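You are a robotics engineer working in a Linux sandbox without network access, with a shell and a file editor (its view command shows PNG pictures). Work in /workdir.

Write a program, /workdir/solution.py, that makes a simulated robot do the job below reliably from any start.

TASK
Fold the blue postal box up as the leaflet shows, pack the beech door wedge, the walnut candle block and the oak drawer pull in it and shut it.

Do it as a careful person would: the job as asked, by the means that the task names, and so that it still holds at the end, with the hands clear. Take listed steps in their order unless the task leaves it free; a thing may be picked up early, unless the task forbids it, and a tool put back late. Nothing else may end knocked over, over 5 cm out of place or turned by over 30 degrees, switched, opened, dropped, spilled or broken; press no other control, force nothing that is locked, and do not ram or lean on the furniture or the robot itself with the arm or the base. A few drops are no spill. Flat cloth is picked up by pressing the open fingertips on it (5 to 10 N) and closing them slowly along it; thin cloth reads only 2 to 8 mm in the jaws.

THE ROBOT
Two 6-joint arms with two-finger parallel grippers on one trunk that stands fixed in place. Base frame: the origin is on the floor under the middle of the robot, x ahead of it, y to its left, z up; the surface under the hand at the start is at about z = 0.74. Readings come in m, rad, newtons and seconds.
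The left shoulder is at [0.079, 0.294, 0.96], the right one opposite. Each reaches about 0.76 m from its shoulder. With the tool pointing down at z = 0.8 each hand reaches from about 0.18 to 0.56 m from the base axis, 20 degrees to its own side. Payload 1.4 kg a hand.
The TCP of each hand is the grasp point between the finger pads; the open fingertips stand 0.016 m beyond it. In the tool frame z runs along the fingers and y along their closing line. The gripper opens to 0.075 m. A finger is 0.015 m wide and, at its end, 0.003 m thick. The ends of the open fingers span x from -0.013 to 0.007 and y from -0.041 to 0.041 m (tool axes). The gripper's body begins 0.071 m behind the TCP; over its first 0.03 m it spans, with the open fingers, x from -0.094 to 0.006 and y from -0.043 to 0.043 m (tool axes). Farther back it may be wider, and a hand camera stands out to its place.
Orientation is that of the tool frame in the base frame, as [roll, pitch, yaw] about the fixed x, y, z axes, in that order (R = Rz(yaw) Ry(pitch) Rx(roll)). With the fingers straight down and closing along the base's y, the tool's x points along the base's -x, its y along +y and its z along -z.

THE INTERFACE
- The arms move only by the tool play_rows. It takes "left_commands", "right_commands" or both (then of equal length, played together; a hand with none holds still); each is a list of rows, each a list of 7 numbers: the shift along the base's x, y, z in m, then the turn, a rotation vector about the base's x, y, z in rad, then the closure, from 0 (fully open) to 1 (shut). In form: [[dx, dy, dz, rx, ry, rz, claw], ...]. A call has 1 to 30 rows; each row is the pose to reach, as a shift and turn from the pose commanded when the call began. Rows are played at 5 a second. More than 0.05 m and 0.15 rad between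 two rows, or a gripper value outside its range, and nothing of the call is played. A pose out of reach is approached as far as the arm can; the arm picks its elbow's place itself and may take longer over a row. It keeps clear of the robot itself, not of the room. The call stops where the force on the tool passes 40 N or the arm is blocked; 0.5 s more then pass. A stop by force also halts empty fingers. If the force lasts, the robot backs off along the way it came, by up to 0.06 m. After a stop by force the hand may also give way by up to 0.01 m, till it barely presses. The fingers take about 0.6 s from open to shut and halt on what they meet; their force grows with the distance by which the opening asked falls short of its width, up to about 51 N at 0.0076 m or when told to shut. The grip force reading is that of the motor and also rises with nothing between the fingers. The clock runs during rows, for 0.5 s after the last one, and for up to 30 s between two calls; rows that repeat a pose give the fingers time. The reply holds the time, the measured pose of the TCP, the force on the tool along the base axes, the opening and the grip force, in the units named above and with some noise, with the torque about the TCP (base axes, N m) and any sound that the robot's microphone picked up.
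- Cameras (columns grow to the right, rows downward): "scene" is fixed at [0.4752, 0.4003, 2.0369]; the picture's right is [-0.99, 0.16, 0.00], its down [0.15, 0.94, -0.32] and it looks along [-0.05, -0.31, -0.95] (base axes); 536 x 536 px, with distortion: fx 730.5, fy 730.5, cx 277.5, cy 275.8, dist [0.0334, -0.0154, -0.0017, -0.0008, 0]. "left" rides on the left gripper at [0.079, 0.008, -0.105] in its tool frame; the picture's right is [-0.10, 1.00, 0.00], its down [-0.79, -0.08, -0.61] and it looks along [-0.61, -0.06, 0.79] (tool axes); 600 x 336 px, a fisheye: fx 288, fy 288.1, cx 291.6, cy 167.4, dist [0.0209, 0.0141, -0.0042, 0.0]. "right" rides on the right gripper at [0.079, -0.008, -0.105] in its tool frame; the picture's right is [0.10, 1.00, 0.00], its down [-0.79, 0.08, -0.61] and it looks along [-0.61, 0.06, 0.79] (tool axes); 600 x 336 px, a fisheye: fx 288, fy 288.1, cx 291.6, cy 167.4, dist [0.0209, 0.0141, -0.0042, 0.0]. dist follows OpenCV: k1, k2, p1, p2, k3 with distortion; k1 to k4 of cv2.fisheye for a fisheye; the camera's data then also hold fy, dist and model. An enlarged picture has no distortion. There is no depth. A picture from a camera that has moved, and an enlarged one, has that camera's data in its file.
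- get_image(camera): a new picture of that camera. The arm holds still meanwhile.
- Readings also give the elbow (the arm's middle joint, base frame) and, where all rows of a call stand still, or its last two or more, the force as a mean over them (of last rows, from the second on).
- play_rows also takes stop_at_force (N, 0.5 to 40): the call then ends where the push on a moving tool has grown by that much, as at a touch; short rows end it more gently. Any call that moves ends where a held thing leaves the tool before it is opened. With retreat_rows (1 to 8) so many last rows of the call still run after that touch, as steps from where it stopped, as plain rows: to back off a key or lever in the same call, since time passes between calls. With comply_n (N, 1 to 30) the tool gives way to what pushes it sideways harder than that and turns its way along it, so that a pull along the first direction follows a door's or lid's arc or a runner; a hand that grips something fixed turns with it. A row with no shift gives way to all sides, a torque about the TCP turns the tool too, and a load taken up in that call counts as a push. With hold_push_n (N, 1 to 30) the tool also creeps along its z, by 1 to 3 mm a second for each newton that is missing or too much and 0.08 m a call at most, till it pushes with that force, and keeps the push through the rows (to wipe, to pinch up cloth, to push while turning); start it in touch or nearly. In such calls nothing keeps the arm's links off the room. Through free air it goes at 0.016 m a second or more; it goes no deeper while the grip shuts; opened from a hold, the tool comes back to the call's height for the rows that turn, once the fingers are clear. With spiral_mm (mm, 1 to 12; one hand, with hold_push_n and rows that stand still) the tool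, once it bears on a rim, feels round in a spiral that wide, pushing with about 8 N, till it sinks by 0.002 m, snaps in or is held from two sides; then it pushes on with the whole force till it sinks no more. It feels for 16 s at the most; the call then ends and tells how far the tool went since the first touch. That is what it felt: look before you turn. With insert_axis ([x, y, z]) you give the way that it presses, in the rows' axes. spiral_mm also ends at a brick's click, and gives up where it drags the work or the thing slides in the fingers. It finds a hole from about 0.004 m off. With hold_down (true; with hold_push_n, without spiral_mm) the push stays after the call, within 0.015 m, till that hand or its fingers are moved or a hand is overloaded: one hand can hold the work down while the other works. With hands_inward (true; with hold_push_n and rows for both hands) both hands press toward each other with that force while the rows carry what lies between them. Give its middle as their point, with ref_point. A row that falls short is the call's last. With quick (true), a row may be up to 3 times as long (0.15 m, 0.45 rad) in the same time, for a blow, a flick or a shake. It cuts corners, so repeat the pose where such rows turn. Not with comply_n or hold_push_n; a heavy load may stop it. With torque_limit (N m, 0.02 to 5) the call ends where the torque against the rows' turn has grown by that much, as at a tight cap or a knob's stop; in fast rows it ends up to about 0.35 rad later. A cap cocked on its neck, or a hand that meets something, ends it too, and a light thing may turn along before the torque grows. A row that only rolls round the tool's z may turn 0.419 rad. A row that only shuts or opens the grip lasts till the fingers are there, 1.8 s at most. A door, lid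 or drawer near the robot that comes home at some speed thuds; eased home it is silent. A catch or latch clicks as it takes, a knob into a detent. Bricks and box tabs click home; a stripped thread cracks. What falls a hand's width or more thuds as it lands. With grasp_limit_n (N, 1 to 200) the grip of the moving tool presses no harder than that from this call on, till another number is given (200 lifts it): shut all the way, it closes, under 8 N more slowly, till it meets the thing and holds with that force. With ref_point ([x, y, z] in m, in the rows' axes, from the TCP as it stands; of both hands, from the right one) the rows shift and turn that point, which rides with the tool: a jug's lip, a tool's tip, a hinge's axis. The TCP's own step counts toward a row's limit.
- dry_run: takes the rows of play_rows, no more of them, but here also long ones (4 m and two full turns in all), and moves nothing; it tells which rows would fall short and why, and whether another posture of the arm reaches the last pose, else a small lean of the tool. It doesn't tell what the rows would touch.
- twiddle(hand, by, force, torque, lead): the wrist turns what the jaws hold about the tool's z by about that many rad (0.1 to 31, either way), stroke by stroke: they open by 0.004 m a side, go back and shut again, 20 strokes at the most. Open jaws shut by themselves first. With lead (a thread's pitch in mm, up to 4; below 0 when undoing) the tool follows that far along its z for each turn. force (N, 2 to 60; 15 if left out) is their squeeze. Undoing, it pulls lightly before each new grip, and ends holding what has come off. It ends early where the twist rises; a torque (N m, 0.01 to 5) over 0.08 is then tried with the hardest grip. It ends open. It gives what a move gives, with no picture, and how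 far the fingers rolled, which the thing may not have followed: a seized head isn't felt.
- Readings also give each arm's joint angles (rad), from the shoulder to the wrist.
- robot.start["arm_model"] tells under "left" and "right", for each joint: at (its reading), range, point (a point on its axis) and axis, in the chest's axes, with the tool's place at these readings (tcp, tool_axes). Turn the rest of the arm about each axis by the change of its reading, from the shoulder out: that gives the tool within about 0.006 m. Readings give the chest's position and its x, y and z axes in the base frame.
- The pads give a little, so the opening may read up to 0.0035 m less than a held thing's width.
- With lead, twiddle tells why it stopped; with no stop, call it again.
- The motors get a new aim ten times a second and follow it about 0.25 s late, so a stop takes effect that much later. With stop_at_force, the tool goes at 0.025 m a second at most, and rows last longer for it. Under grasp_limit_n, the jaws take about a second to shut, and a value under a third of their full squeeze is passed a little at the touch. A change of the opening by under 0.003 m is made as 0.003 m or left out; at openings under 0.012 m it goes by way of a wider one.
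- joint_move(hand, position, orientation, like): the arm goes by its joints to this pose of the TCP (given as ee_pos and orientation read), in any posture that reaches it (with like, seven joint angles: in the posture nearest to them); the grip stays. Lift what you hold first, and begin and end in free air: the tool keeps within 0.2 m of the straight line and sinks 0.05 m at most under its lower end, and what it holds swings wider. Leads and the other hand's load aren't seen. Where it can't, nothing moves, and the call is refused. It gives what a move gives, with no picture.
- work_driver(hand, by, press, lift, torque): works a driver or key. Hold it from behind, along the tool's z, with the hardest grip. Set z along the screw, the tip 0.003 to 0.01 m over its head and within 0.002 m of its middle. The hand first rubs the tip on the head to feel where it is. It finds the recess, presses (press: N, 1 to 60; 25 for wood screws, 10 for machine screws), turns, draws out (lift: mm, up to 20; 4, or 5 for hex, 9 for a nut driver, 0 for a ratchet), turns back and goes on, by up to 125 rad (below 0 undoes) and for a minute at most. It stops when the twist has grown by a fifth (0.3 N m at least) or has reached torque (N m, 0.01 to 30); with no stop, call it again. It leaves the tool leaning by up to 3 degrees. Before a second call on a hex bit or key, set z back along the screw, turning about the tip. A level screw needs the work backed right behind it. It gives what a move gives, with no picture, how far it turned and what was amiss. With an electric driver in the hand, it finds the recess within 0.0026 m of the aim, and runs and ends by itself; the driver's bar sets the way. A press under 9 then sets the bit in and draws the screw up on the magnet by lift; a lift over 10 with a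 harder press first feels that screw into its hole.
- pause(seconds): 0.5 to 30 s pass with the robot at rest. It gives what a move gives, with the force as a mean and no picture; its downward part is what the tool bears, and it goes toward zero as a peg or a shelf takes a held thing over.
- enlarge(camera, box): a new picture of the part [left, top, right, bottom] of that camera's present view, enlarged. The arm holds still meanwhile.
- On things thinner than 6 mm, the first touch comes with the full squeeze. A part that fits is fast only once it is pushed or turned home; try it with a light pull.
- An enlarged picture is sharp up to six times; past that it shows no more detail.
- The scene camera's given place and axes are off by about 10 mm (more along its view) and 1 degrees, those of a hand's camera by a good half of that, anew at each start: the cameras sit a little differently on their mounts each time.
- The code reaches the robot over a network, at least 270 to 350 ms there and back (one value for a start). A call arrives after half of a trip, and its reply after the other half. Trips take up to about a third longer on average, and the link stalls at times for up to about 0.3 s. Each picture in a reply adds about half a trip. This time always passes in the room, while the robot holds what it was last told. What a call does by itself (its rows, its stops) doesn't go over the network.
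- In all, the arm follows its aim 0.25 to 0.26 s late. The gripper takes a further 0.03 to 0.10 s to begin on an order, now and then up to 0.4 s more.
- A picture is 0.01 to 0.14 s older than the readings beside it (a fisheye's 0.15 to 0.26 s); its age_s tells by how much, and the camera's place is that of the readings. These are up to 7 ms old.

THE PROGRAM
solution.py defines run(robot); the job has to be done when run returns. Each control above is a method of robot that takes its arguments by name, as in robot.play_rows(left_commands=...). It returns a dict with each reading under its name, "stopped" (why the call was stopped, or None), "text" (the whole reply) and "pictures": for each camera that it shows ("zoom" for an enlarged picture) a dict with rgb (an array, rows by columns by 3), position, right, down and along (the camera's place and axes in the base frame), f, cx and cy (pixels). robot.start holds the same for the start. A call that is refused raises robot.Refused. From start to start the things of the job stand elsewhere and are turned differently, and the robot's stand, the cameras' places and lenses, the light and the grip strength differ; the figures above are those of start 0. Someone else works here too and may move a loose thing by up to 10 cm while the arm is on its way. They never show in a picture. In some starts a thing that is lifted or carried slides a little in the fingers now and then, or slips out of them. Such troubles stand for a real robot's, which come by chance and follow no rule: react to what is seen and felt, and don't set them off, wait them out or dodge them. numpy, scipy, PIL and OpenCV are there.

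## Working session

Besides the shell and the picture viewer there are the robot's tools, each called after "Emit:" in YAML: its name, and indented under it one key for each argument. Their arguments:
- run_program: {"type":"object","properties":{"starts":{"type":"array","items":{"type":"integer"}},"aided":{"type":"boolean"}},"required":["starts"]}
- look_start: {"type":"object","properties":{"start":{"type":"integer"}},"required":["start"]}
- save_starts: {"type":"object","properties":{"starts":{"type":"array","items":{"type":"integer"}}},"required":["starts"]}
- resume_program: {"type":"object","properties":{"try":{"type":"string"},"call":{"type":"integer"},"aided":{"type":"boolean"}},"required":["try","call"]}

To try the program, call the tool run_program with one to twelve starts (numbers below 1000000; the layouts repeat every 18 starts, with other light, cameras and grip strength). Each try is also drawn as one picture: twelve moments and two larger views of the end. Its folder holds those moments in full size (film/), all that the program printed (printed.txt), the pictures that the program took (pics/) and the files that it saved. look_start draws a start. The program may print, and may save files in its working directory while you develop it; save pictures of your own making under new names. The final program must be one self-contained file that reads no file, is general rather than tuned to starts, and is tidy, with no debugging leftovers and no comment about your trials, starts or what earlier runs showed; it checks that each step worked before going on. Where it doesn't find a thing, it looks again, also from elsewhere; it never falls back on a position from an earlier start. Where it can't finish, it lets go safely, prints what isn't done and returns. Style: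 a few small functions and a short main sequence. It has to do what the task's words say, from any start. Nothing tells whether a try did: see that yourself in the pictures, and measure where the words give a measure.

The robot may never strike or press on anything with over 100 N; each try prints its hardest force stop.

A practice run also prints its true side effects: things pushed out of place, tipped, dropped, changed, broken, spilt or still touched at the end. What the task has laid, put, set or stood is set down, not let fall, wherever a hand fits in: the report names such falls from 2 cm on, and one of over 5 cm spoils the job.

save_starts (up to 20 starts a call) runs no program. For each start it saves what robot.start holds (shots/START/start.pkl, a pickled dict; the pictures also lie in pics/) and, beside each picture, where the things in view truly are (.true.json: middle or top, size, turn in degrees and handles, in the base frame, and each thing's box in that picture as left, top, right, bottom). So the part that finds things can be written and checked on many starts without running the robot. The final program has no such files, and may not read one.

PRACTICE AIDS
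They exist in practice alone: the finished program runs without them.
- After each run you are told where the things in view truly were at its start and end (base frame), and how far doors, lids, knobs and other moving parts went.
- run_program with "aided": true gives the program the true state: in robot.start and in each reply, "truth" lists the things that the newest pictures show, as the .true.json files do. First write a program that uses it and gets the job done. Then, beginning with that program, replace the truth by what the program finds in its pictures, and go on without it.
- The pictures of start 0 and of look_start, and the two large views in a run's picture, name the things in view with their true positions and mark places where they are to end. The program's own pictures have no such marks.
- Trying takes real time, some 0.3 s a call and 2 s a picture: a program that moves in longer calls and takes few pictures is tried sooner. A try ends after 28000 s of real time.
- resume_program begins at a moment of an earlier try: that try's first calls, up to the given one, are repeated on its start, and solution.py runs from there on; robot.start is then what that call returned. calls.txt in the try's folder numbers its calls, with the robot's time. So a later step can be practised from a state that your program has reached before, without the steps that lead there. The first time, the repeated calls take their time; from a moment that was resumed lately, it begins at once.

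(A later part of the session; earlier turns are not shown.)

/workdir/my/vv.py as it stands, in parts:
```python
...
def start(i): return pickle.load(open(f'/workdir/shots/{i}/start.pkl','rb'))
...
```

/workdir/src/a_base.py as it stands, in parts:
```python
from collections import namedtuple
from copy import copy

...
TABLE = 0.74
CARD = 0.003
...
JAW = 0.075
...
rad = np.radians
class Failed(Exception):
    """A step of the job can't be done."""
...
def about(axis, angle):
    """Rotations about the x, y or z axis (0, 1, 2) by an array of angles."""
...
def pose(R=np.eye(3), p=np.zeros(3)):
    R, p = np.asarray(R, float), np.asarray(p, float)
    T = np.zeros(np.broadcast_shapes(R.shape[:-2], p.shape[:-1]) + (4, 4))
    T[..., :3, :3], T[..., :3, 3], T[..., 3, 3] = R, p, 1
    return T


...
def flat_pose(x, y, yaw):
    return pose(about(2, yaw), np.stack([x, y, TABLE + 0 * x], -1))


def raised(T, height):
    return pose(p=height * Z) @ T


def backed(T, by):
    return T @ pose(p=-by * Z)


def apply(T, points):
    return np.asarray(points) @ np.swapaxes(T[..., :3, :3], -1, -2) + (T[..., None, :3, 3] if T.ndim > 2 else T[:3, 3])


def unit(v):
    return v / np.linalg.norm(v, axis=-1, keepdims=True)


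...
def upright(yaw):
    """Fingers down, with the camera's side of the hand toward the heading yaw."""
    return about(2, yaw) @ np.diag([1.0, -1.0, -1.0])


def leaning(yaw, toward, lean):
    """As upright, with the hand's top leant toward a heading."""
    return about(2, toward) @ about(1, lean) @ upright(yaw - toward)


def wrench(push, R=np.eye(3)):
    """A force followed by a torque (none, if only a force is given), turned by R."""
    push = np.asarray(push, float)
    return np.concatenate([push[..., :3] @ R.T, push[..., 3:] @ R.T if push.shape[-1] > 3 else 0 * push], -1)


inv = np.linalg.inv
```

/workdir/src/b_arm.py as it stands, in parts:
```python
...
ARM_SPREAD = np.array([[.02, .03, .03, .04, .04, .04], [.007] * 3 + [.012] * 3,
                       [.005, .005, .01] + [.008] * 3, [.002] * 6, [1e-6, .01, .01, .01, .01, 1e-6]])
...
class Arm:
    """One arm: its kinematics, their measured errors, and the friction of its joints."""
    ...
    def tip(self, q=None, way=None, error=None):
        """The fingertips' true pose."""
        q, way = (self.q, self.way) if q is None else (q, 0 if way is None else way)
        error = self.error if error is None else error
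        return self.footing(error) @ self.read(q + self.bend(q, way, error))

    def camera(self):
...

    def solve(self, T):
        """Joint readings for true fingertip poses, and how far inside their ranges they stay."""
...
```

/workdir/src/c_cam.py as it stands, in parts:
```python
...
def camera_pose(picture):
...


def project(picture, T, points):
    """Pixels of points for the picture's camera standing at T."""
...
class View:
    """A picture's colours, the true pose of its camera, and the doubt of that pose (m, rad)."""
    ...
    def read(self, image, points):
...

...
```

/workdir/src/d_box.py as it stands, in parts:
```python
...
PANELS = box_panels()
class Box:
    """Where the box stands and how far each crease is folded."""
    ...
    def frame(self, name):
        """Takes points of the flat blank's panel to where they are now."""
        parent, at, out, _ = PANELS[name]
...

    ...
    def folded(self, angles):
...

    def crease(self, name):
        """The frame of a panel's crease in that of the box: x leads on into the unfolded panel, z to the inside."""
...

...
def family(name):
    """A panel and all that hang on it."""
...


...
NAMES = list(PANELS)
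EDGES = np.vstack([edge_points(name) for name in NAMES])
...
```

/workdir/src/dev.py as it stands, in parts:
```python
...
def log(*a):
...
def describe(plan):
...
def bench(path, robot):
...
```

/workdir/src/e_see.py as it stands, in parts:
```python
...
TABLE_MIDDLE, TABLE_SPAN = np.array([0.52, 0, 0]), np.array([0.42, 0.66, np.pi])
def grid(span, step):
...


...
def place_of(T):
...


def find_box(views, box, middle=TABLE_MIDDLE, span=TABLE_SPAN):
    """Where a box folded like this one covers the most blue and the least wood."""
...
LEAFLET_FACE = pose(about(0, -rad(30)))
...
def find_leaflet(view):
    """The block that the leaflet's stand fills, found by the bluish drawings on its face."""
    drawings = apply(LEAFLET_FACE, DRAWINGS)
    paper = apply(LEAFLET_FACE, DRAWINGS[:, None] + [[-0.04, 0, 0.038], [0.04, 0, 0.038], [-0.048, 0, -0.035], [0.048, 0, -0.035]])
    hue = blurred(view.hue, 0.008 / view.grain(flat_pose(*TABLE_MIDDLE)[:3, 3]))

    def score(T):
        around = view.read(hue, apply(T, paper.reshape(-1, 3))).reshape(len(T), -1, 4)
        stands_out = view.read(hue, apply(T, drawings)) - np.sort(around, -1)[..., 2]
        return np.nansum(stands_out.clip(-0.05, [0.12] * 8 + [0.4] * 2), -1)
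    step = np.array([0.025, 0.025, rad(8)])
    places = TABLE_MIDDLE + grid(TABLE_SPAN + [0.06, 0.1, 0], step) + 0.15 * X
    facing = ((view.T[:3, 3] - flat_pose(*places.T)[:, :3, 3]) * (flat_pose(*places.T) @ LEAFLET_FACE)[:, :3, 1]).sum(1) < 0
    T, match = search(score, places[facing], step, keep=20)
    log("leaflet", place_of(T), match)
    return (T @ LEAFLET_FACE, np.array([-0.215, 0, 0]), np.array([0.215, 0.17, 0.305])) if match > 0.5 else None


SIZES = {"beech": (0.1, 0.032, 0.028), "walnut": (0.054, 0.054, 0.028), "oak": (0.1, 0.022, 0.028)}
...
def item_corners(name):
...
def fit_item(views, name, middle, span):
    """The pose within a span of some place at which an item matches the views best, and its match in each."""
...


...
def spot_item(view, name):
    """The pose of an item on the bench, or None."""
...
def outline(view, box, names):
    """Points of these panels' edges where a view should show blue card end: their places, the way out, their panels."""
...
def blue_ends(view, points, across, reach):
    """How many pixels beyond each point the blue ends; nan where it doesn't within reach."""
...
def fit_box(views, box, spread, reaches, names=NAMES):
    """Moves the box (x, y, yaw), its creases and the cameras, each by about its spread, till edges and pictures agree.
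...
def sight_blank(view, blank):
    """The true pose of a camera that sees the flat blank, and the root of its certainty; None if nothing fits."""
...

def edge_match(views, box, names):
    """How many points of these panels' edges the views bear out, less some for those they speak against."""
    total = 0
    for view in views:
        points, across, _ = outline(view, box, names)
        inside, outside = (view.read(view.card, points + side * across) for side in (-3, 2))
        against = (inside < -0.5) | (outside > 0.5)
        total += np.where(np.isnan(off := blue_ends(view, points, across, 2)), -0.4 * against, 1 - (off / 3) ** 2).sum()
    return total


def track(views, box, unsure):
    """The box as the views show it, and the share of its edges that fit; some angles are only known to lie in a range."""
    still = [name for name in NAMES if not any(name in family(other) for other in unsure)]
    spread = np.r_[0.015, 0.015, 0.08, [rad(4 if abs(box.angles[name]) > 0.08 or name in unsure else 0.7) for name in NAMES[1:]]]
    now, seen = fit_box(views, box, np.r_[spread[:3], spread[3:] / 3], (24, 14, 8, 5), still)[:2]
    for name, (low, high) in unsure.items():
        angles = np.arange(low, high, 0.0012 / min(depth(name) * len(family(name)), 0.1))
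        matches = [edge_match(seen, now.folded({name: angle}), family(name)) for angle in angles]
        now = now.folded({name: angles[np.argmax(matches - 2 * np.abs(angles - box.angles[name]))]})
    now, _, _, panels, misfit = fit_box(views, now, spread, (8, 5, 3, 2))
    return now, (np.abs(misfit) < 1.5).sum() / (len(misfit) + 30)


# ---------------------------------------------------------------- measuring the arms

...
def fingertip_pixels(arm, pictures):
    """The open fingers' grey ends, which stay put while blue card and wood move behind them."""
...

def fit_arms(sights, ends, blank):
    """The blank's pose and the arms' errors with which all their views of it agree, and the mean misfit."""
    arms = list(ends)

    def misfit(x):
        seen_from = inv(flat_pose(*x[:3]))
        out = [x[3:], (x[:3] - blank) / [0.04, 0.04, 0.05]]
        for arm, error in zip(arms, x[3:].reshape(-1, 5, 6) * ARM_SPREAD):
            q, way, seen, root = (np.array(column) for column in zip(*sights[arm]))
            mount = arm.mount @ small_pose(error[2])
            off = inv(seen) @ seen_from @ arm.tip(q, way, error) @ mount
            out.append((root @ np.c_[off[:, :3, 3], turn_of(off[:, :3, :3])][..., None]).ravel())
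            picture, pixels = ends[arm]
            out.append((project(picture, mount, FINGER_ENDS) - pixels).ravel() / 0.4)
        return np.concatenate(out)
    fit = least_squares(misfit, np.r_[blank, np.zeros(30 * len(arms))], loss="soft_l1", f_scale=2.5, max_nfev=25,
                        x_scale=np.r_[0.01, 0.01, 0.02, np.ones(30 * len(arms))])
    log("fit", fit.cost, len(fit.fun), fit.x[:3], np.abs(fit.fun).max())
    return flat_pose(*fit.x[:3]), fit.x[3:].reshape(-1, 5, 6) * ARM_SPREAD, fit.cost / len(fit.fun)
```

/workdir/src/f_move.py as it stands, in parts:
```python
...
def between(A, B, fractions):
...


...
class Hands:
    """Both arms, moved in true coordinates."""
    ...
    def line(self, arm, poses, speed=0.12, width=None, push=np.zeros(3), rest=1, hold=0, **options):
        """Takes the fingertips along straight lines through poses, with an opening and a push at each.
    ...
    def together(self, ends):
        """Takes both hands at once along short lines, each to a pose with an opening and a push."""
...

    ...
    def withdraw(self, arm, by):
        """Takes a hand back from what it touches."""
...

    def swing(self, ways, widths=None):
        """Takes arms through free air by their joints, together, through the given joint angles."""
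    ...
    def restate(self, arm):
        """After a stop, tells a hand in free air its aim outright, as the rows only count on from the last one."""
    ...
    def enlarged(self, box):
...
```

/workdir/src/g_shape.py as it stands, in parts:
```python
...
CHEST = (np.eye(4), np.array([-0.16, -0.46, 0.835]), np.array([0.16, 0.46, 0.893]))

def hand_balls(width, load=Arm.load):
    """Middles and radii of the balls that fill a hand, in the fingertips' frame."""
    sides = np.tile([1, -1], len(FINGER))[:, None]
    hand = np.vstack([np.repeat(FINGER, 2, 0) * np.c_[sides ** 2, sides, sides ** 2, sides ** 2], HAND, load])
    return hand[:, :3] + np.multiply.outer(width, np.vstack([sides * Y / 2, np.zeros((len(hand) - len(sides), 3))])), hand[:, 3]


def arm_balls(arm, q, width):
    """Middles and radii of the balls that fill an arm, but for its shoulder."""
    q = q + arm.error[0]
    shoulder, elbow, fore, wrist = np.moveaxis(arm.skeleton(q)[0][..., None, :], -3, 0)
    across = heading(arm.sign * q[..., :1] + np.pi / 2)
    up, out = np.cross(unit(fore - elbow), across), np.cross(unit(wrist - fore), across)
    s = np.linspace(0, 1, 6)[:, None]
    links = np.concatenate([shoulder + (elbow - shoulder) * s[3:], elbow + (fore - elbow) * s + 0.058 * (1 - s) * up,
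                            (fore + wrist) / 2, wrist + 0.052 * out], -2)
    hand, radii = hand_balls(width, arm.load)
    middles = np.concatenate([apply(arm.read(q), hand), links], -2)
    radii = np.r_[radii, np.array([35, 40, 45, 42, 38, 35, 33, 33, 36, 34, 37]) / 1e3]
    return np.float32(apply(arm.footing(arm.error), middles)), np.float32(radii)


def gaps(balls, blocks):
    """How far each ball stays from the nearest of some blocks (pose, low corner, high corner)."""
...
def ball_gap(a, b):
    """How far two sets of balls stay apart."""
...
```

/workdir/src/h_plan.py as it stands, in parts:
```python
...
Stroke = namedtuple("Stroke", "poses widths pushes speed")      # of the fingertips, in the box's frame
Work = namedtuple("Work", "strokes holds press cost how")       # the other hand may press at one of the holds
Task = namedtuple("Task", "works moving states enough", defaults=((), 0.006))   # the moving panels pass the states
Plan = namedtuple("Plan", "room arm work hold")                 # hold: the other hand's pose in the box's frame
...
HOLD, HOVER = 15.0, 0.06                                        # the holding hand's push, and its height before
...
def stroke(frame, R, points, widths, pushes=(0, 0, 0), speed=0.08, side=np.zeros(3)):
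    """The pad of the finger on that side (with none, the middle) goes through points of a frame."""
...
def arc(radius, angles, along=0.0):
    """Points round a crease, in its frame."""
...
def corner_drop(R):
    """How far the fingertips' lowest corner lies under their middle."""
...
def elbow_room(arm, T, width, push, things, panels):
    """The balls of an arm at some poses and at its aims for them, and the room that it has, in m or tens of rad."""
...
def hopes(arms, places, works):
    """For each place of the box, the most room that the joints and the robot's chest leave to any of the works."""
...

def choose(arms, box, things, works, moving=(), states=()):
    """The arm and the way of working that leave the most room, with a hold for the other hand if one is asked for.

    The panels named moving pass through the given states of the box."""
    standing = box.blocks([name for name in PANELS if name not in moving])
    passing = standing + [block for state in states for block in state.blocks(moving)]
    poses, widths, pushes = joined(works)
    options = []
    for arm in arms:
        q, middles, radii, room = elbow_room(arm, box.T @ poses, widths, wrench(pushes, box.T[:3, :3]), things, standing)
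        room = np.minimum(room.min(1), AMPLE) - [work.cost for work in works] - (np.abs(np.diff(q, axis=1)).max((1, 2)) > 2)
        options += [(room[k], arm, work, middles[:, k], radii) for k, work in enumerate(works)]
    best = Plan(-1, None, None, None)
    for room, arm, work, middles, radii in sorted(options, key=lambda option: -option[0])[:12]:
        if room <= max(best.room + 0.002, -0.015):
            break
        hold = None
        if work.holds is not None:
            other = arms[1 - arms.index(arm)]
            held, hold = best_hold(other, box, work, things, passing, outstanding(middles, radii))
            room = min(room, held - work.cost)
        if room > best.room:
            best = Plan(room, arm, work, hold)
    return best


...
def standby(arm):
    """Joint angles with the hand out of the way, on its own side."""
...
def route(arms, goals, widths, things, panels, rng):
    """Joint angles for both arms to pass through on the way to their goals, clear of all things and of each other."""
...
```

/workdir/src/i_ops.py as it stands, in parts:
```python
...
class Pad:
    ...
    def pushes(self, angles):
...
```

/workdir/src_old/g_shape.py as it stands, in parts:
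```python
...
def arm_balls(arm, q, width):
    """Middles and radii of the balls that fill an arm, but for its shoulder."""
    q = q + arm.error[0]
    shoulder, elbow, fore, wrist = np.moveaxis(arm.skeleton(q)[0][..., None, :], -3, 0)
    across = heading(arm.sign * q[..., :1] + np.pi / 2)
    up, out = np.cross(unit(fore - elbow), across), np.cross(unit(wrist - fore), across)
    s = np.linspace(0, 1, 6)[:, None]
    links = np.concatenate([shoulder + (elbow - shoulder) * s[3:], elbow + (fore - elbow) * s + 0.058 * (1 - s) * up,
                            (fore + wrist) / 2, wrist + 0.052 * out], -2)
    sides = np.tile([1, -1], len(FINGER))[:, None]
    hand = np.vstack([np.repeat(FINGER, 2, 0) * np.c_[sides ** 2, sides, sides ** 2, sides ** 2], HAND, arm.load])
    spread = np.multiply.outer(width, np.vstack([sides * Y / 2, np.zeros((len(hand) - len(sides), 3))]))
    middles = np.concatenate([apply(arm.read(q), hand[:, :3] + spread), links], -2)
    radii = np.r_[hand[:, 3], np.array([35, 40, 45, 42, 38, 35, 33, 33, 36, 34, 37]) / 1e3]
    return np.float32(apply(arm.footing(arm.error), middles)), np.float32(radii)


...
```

```bash
cd /workdir && mkdir -p src_old2 && mv src/i_ops.py src/j_job.py src_old2/ && cat > src/i_bench.py <<'E'


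# ---------------------------------------------------------------- the bench

HOME = np.array([0.4, 0.0])      # where the middle of the blank is best worked on


def grown(block, by):
    return block[0], block[1] - by, block[2] + by


def item_block(name, T):
    return T, SIZES[name] * np.array([-0.5, -0.5, 0]), SIZES[name] * np.array([0.5, 0.5, 1])


class Bench:
    """The hands, and what is known of the things before them."""

    def __init__(self, robot):
        self.hands = Hands(robot)
        self.scene = np.eye(4)           # takes the scene camera's given pose to its true one
        self.box, self.guesses = Box(flat_pose(*TABLE_MIDDLE)), []      # guesses: angles that the next look may find
        self.items, self.packed = {}, {}                                # poses on the table, and in the box
        self.leaflet, self.table, self.mirrors = [], None, [1, -1]
        self.margin = 0.03               # round all things, for as long as the arms' errors aren't known
        self.rng = np.random.default_rng(0)

    def things(self, but=None):
        blocks = self.leaflet + [item_block(name, T) for name, T in self.items.items() if name != but]
        return [CHEST] + [grown(block, self.margin) for block in blocks]

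    def contents(self):
        return [item_block(name, self.box.T @ T) for name, T in self.packed.items()]

    def on_table(self, points):
        """How far points lie inside the part of the table that is known to be there."""
        inward = unit(np.roll(self.table, -1, 0) - self.table)[:, ::-1] * [-1, 1]
        return (points[..., :2] @ inward.T - (self.table * inward).sum(1)).min(-1)

    def scene_view(self, points=None, doubt=(0.003, 0.001)):
        """The scene camera's view, enlarged round some points if they are given."""
        picture = self.hands.robot.start["pictures"]["scene"]
        size = np.array(picture["rgb"].shape[1::-1])
        if points is None:
            picture = self.hands.picture("scene")
        else:
            pixels = project(picture, self.scene @ camera_pose(picture), points)
            half = np.clip(np.ptp(pixels, axis=0).max() / 2 + 12, 45, size.min() / 2)
            middle = np.clip((pixels.min(0) + pixels.max(0)) / 2, half, size - half)
            picture = self.hands.enlarged(np.r_[middle - half, middle + half])
        return View(picture, self.scene @ camera_pose(picture), doubt)

    def hand_view(self, arm, doubt=(0.0007, 0.003)):
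        self.hands.restate(arm)
        return View(self.hands.picture(arm.side), arm.camera(), doubt)

    def look(self, arm=None):
        """Finds the box's place and angles anew, above all as a hand in free air sees them; gives how far it has moved."""
        views = [self.hand_view(arm)] if arm else []
        views.append(self.scene_view(apply(self.box.T, self.box.corners())))
        box, share = track(views, self.box, self.guesses)
        if share < 0.45:
            views.append(self.scene_view())
            rough = find_box(views, self.box, place_of(self.box.T), [0.15, 0.15, rad(48)])
            box, share = max([(box, share)] + [track(views, rough, self.guesses) for _ in [rough] if rough], key=lambda found: found[1])
        if share < 0.2:
            raise Failed("the box isn't to be seen")
        moved = np.abs(apply(inv(self.box.T) @ box.T, self.box.corners()) - self.box.corners()).max()
        self.box, self.guesses = box, []
        return moved

    def travel(self, poses, widths=None):
        """Takes hands through free air to poses, or to joint angles."""
        goals = {arm: arm.solve(T)[0] if np.ndim(T) == 2 else T for arm, T in poses.items()}
        self.hands.swing(route(self.hands.arms, goals, widths or {}, self.things(), self.box.blocks(), self.rng), widths)

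    def stand_by(self):
        self.travel({arm: standby(arm) for arm in self.hands.arms})

    def let_go(self):
        """Takes both hands back from whatever they touch, and out of the way."""
        for arm in self.hands.arms:
            if arm.tip()[2, 3] < TABLE + 0.12:
                self.hands.grip(arm, arm.width + 0.012, grasp_limit_n=200)
                with suppress(Failed):
                    self.hands.withdraw(arm, HOVER)
        self.stand_by()

    def plan_at(self, T, task):
        """The best plan for a task with the box standing at T."""
        works = [work if work.holds is None else work._replace(holds=work.holds[self.on_table(apply(T, work.holds[:, :3, 3])) > 0.01])
                 for work in task.works]
        return choose(self.hands.arms, Box(T, self.box.angles), self.things(), task._replace(works=works))

    def places(self):
        """Where the box can slide to in a straight line, and what speaks against each place."""
        here = place_of(self.box.T)
        spots = np.r_[HOME, here[2]] + grid([0.14, 0.27, rad(60)], [0.02, 0.03, rad(12)])
        spots = spots[self.on_table(apply(flat_pose(*spots.T), self.box.corners(["floor"]))).min(-1) > 0]
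        corners = self.box.corners()
        rim = np.vstack([corners, (corners + np.roll(corners, 1, 0)) / 2])
        clear = gaps((apply(flat_pose(*np.linspace(here + 0 * spots, spots, 7).T), rim), 0), self.things()).min(-1)
        spots = spots[(clear >= np.minimum(clear[:, :1], [0] + [0.015] * 5 + [0.025]) - 0.001).all(1)]
        T = flat_pose(*spots.T)
        astray = np.linalg.norm(apply(T, [0.04 * Y])[:, 0, :2] - HOME, axis=1) + 0.2 * np.abs(T[:, 0, 1])
        return T, 0.025 * np.linalg.norm((spots - here) * [1, 1, 0.2], axis=1) + 0.025 * (astray - astray.min(initial=1))

    def better_place(self, task, room, enough):
        """A place to which the box is worth sliding for a task that has so much room now, or None."""
        places, costs = self.places()
        best = min(room + 0.003, enough) - 0.02 * (room < 0), None
        hope = np.minimum(hopes(self.hands.arms, places, task.works), 0.014) - costs
        for k in np.argsort(-hope)[:50]:
            if hope[k] < best[0] + 0.002:
                break
            there = self.plan_at(places[k], task).room
            if there > room + 0.002 and min(there, 0.014) - costs[k] > best[0]:
                best = min(there, 0.014) - costs[k], places[k]
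        return best[1]

    def plan(self, task):
        """The best plan for a task, if need be after the box is slid to a better place."""
        task = task._replace(works=[work._replace(cost=work.cost + self.rng.uniform(0, 0.001)) for work in task.works])
        plan = self.plan_at(self.box.T, task)
        for enough in np.minimum(task.enough, [1, 0.001, 0.001]):
            log("plan", task.moving[:1], plan.room, describe(plan))
            if plan.room >= enough or (place := self.better_place(task, plan.room, enough)) is None:
                break
            slide(self, place)
            plan = self.plan_at(self.box.T, task)
        if plan.room < -0.006:
            raise Failed("the hands have no room")
        return plan

    def begin(self, plan, gap=0):
        """Brings the working hand to its start, and has the other one press the card down or keep away."""
        arm, other, first = plan.arm, self.hands.other(plan.arm), plan.work.strokes[0]
        aside = standby(other) if plan.hold is None else backed(self.box.T @ plan.hold, HOVER)
        self.travel({arm: self.box.T @ first.poses[0], other: aside}, {arm: first.widths[0], other: gap})
        if self.look(arm) > 0.03:
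            raise Failed("the box has been moved")
        if plan.hold is not None:
            down = self.box.T @ plan.hold
            self.hands.line(other, [raised(backed(down, 0.004), 0.005), down, down, down], 0.06, push=np.outer([0, -1, -5, -10], Z))

    def do(self, arm, s, **options):
        """Makes a stroke."""
        return self.hands.line(arm, self.box.T @ s.poses, s.speed, s.widths, wrench(s.pushes, self.box.T[:3, :3]), **options)

    def do_both(self, strokes):
        """Takes both hands at once to the ends of their strokes."""
        self.hands.together({arm: (self.box.T @ s.poses[-1], s.widths[-1], wrench(s.pushes[-1], self.box.T[:3, :3]))
                             for arm, s in strokes.items()})

    def place(self, arm, name, side=0):
        """Where a hand's fingertips are in the frame of a crease: their middle, or the inner (-1) or outer (1) one."""
        T = inv(self.box.T @ self.box.crease(name)) @ arm.tip()
        return T[:3, 3] + side * T[:3, 1] * np.sign(T[0, 1]) * arm.width / 2 - corner_drop(T[:3, :3]) * Z

    def end(self, plan):
        """Has the holding hand let go, and looks at what has come of the work."""
        if plan.hold is not None:
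            self.hands.withdraw(self.hands.other(plan.arm), HOVER)
        self.look(plan.arm)


def box_grips(bench):
    """Ways to take the box along, by a wall or by pressing on its floor: the fingertips' pose, opening and push."""
    box, grips = bench.box, []
    turns = [upright(yaw) @ about(1, pitch) for yaw in (np.pi / 2, -np.pi / 2) for pitch in rad([0, 25, -25])]
    for wall in ("side+", "side-"):
        if box.angles[wall] > rad(70):
            grips += [(box.crease(wall) @ pose(R, arc(0.033, box.angles[wall], along)[0]), 0.028, 0, wall)
                      for R in turns for along in (0, 0.04, -0.04)]
    if not grips:
        grips = [(pose(about(2, yaw) @ R, [u, v, CARD + corner_drop(R)]), 0.06, 13, "floor")
                 for R in turns for yaw in rad([0, 45, 90, 135]) for u, v in ((0, 0), (0.04, 0), (-0.04, 0), (0, 0.04))]
    return [(T, width, press) for T, width, press, held in grips
            if gaps(hand_balls(width, box.T @ T), box.blocks(set(PANELS) - {held}) + bench.contents()).min() > 0.001]


def slide(bench, goal):
    """Slides the box to another place."""
    def way():
        return inv(bench.box.T) @ between(bench.box.T, goal, np.linspace(0, 1, 7))
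    works = []
    for grip, width, press in box_grips(bench):
        poses = np.array([raised(grip, 0.05), *(way() @ grip), raised(way()[-1] @ grip, 0.05)])
        works.append(Work([Stroke(poses, np.full(9, width), wrench(np.outer([0] + [-press] * 7 + [0], Z)), 0.08)],
                          None, None, 0.002 * abs(grip[2, 0]), (grip, width, press)))
    plan = bench.plan(Task(works, NAMES, enough=-1))
    hands, arm, (grip, width, press) = bench.hands, plan.arm, plan.work.how
    bench.begin(plan)
    poses = bench.box.T @ way() @ grip
    hands.line(arm, [raised(poses[0], 0.005), poses[0], poses[0]], 0.07, push=np.outer([0, 0.2, 1], -press * Z))
    if not press:
        hands.grip(arm, 0, grasp_limit_n=15)
    bench.box.T = goal
    hands.line(arm, poses, 0.07, push=press * (0.25 * unit(poses[-1, :3, 3] - poses[0, :3, 3] + 0.01 * Z) - Z))
    hands.grip(arm, width, grasp_limit_n=200)
    hands.withdraw(arm, 0.05)
    bench.look(arm)
E
cat > src/j_setup.py <<'E'


# ---------------------------------------------------------------- finding everything

def spot(bench, name, view):
    """Looks for an item on the table, and closely at what seems to be it."""
    T = spot_item(view, name)
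    if T is None:
        return False
    close = view if view.picture.get("model") == "fisheye" else bench.scene_view(apply(T, 2 * item_corners(name)))
    T, (match,) = fit_item([close], name, place_of(T), [0.018, 0.018, np.pi])
    log("spot", name, place_of(T), match)
    if match > 0.35:
        bench.items[name] = T
    return match > 0.35


def survey(bench):
    """Finds the blank, the leaflet and the items, with the arms out of the way."""
    view = bench.scene_view()
    bench.leaflet = find_leaflet(view) or bench.leaflet
    blank = find_box([view], Box(np.eye(4))) or find_box([bench.hand_view(arm) for arm in bench.hands.arms], Box(np.eye(4)))
    if blank is None or not bench.leaflet:
        raise Failed("the blank or the leaflet isn't to be seen")
    bench.box = blank
    for name in SIZES:
        spot(bench, name, view)
    feet = apply(bench.leaflet[0][0] @ inv(LEAFLET_FACE), [[x, y, 0] for x in (-0.21, 0.21) for y in (0, 0.15)])
    known = np.vstack([apply(blank.T, blank.corners()), feet, *(apply(T, item_corners(name)) for name, T in bench.items.items())])
    bench.table = cv2.convexHull(np.float32(known[:, :2]))[:, 0].astype(float)


def viewpoints(bench, arm):
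    """Joint angles from which a hand's camera sees much of the blank, each as unlike those before as can be."""
    middle = (HOME + bench.box.T[:2, 3]) / 2
    places = np.r_[middle, TABLE + 0.11] + bench.rng.uniform(-1, 1, (2500, 3)) * [0.12, 0.2, 0.035]
    T = pose(leaning(*(bench.rng.uniform(0, 1, (2500, 3)) * [2 * np.pi, 2 * np.pi, 0.75]).T), places)
    q, middles, radii, room = elbow_room(arm, T, JAW, 0 * Z, bench.things(), [])
    other = bench.hands.other(arm)
    room = np.minimum(room, ball_gap((middles[0], radii), arm_balls(other, standby(other), JAW)) - 0.08)
    rim = apply(inv(T @ arm.mount) @ bench.box.T, EDGES[EDGES[:, 6] > 0, :3][::4])
    x, y = np.moveaxis(project(bench.hands.robot.start["pictures"][arm.side], np.eye(4), rim), -1, 0)
    seen = (np.abs(x - 300) < 270) & (y > 20) & (y < np.where(np.abs(x - 300) < 150, 150, 310)) & (rim[..., 2] > 0)
    sight = (seen / np.linalg.norm(rim, axis=-1).clip(0.25)).sum(1) * (room > 0.012)
    q = q[np.argsort(-sight)[:max((sight > 0.5 * sight.max()).sum(), 20)]]
    picked = [0]
    for _ in range(9):
        picked.append((np.abs(q[:, None] - q[picked]) * [2, 2, 2, 1, 1.5, 0.7]).sum(-1).min(1).argmax())
    return [*sorted(q[picked[:7]], key=lambda angles: angles[5]), *q[picked[7:]]]


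def tour(bench, arm):
    """Sights of the blank by a hand's camera, and where the fingertips are in its pictures."""
    other, sights, pictures = bench.hands.other(arm), [], []
    for q in viewpoints(bench, arm):
        bench.travel({arm: q} if pictures else {arm: q, other: standby(other)}, {arm: JAW})
        view = bench.hand_view(arm, (0.02, 0.08))
        pictures.append(view.picture)
        if sight := sight_blank(view, bench.box):
            sights.append((arm.q, arm.way, inv(bench.box.T) @ sight[0], sight[1]))
        if len(sights) == 7:
            break
    if len(sights) < 5:
        raise Failed("a hand's camera doesn't find the blank")
    return sights, pictures[0], fingertip_pixels(arm, pictures)


def blank_in_scene(bench):
    """The blank's pose by the scene camera alone."""
    view = bench.scene_view(apply(bench.box.T, bench.box.corners()), (0.01, 0.02))
    sight = sight_blank(view, bench.box)
    if sight is None:
        raise Failed("the scene camera doesn't find the blank")
    return view.T @ inv(sight[0]) @ bench.box.T


def calibrate(bench):
    """Measures the errors of the arms and the cameras on views of the flat blank."""
    bench.leaflet = find_leaflet(bench.scene_view())
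    bench.stand_by()
    survey(bench)
    before = blank_in_scene(bench)
    tours = {arm: tour(bench, arm) for arm in bench.hands.arms}
    bench.stand_by()
    after = blank_in_scene(bench)
    blank, errors, misfit = fit_arms(tours, place_of(bench.box.T))
    if misfit > 1.5 or np.abs(place_of(inv(before) @ after)).max() > 0.005:
        raise Failed("the views of the blank don't agree")
    bench.hands.left.error, bench.hands.right.error = errors
    bench.scene, bench.margin = blank @ inv(after) @ bench.scene, 0
    survey(bench)
    bench.box = Box(blank)
    bench.look()
E
python3 - <<'E'
def sub(path, old, new, count=1):
    s=open(path).read(); assert old in s, (path, old); open(path,'w').write(s.replace(old,new,count))
sub('src/a_base.py','from copy import copy','from contextlib import suppress\nfrom copy import copy')
sub('src/g_shape.py','''def hand_balls(width, load=Arm.load):
    """Middles and radii of the balls that fill a hand, in the fingertips' frame."""''','''def hand_balls(width, T, load=Arm.load):
    """Middles and radii of the balls that fill a hand with its fingertips at T."""''')
sub('src/g_shape.py','''    return hand[:, :3] + np.multiply.outer(width, np.vstack([sides * Y / 2, np.zeros((len(hand) - len(sides), 3))])), hand[:, 3]
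''','''    spread = np.multiply.outer(width, np.vstack([sides * Y / 2, np.zeros((len(hand) - len(sides), 3))]))
    return apply(T, hand[:, :3] + spread), hand[:, 3]
''')
sub('src/g_shape.py','''    hand, radii = hand_balls(width, arm.load)
    middles = np.concatenate([apply(arm.read(q), hand), links], -2)
''','''    hand, radii = hand_balls(width, arm.read(q), arm.load)
    middles = np.concatenate([hand, links], -2)
''')
sub('src/h_plan.py','''def choose(arms, box, things, works, moving=(), states=()):
    """The arm and the way of working that leave the most room, with a hold for the other hand if one is asked for.

    The panels named moving pass through the given states of the box."""
    standing = box.blocks([name for name in PANELS if name not in moving])
    passing = standing + [block for state in states for block in state.blocks(moving)]
''','''def choose(arms, box, things, task):
    """The arm and the way of working that leave the most room, with a hold for the other hand if one is asked for."""
    works, standing = task.works, box.blocks(set(PANELS) - set(task.moving))
    if not works:
        return Plan(-1, None, None, None)
    passing = standing + [block for angles in task.states for block in box.folded(angles).blocks(task.moving)]
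''')
sub('src/h_plan.py',"# the moving panels pass the states","# states: angles that moving panels pass")
sub('src/e_see.py','''return (T @ LEAFLET_FACE, np.array([-0.215, 0, 0]), np.array([0.215, 0.17, 0.305])) if match > 0.5 else None''','''return [(T @ LEAFLET_FACE, np.array([-0.215, 0, 0]), np.array([0.215, 0.17, 0.305]))] if match > 0.5 else []''')
sub('src/e_see.py','''"""The block that the leaflet's stand fills, found by the bluish drawings on its face."""''','''"""The block that the leaflet's stand fills, if it is found by the bluish drawings on its face."""''')
sub('src/e_see.py','''def fit_arms(sights, ends, blank):''','''def fit_arms(tours, blank):''')
sub('src/e_see.py','''    arms = list(ends)

    def misfit(x):''','''    def misfit(x):''')
sub('src/e_see.py','''        for arm, error in zip(arms, x[3:].reshape(-1, 5, 6) * ARM_SPREAD):
            q, way, seen, root = (np.array(column) for column in zip(*sights[arm]))''','''        for (arm, (sights, picture, pixels)), error in zip(tours.items(), x[3:].reshape(-1, 5, 6) * ARM_SPREAD):
            q, way, seen, root = (np.array(column) for column in zip(*sights))''')
sub('src/e_see.py','''            picture, pixels = ends[arm]
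''','')
sub('src/e_see.py','30 * len(arms)','30 * len(tours)',2)
s=open('src/e_see.py').read()
a=s.index('def edge_match'); b=s.index('# ---------------------------------------------------------------- measuring the arms')
s=s[:a]+'''def edge_match(views, box, names):
    """How many points of these panels' edges the views bear out, less some for those they speak against."""
    total = 0
    for view in views:
        points, across, _ = outline(view, box, names)
        inside, outside = (view.read(view.card, points + side * across) for side in (-4, 3))
        off = blue_ends(view, points, across, 3)
        total += np.where(np.isnan(off), -0.4 * ((inside < -0.5) | (outside > 0.5)), 1 - (off / 4) ** 2).sum()
    return total


def track(views, box, guesses):
    """The box as the views show it, and the share of its edges that fit; guesses tell at what other angles it may be."""
    unsure = {name for guess in guesses for name in guess}
    moving = {name for crease in unsure for name in family(crease)}
    spread = np.r_[0.015, 0.015, 0.08, [rad(4 if abs(box.angles[name]) > 0.08 or name in unsure else 0.7) for name in NAMES[1:]]]
    now, seen = fit_box(views, box, np.r_[spread[:3], spread[3:] / 3], (24, 14, 8, 5), set(NAMES) - moving)[:2]
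    now = now.folded(max(guesses, default={}, key=lambda guess: edge_match(seen, now.folded(guess), moving)
                         - 2 * sum(abs(guess[name] - box.angles[name]) for name in guess)))
    now, _, _, _, misfit = fit_box(views, now, spread, (8, 5, 3, 2))
    return now, (np.abs(misfit) < 1.5).sum() / (len(misfit) + 30)


'''+s[b:]
open('src/e_see.py','w').write(s)
E
```

```text
(no output)
```

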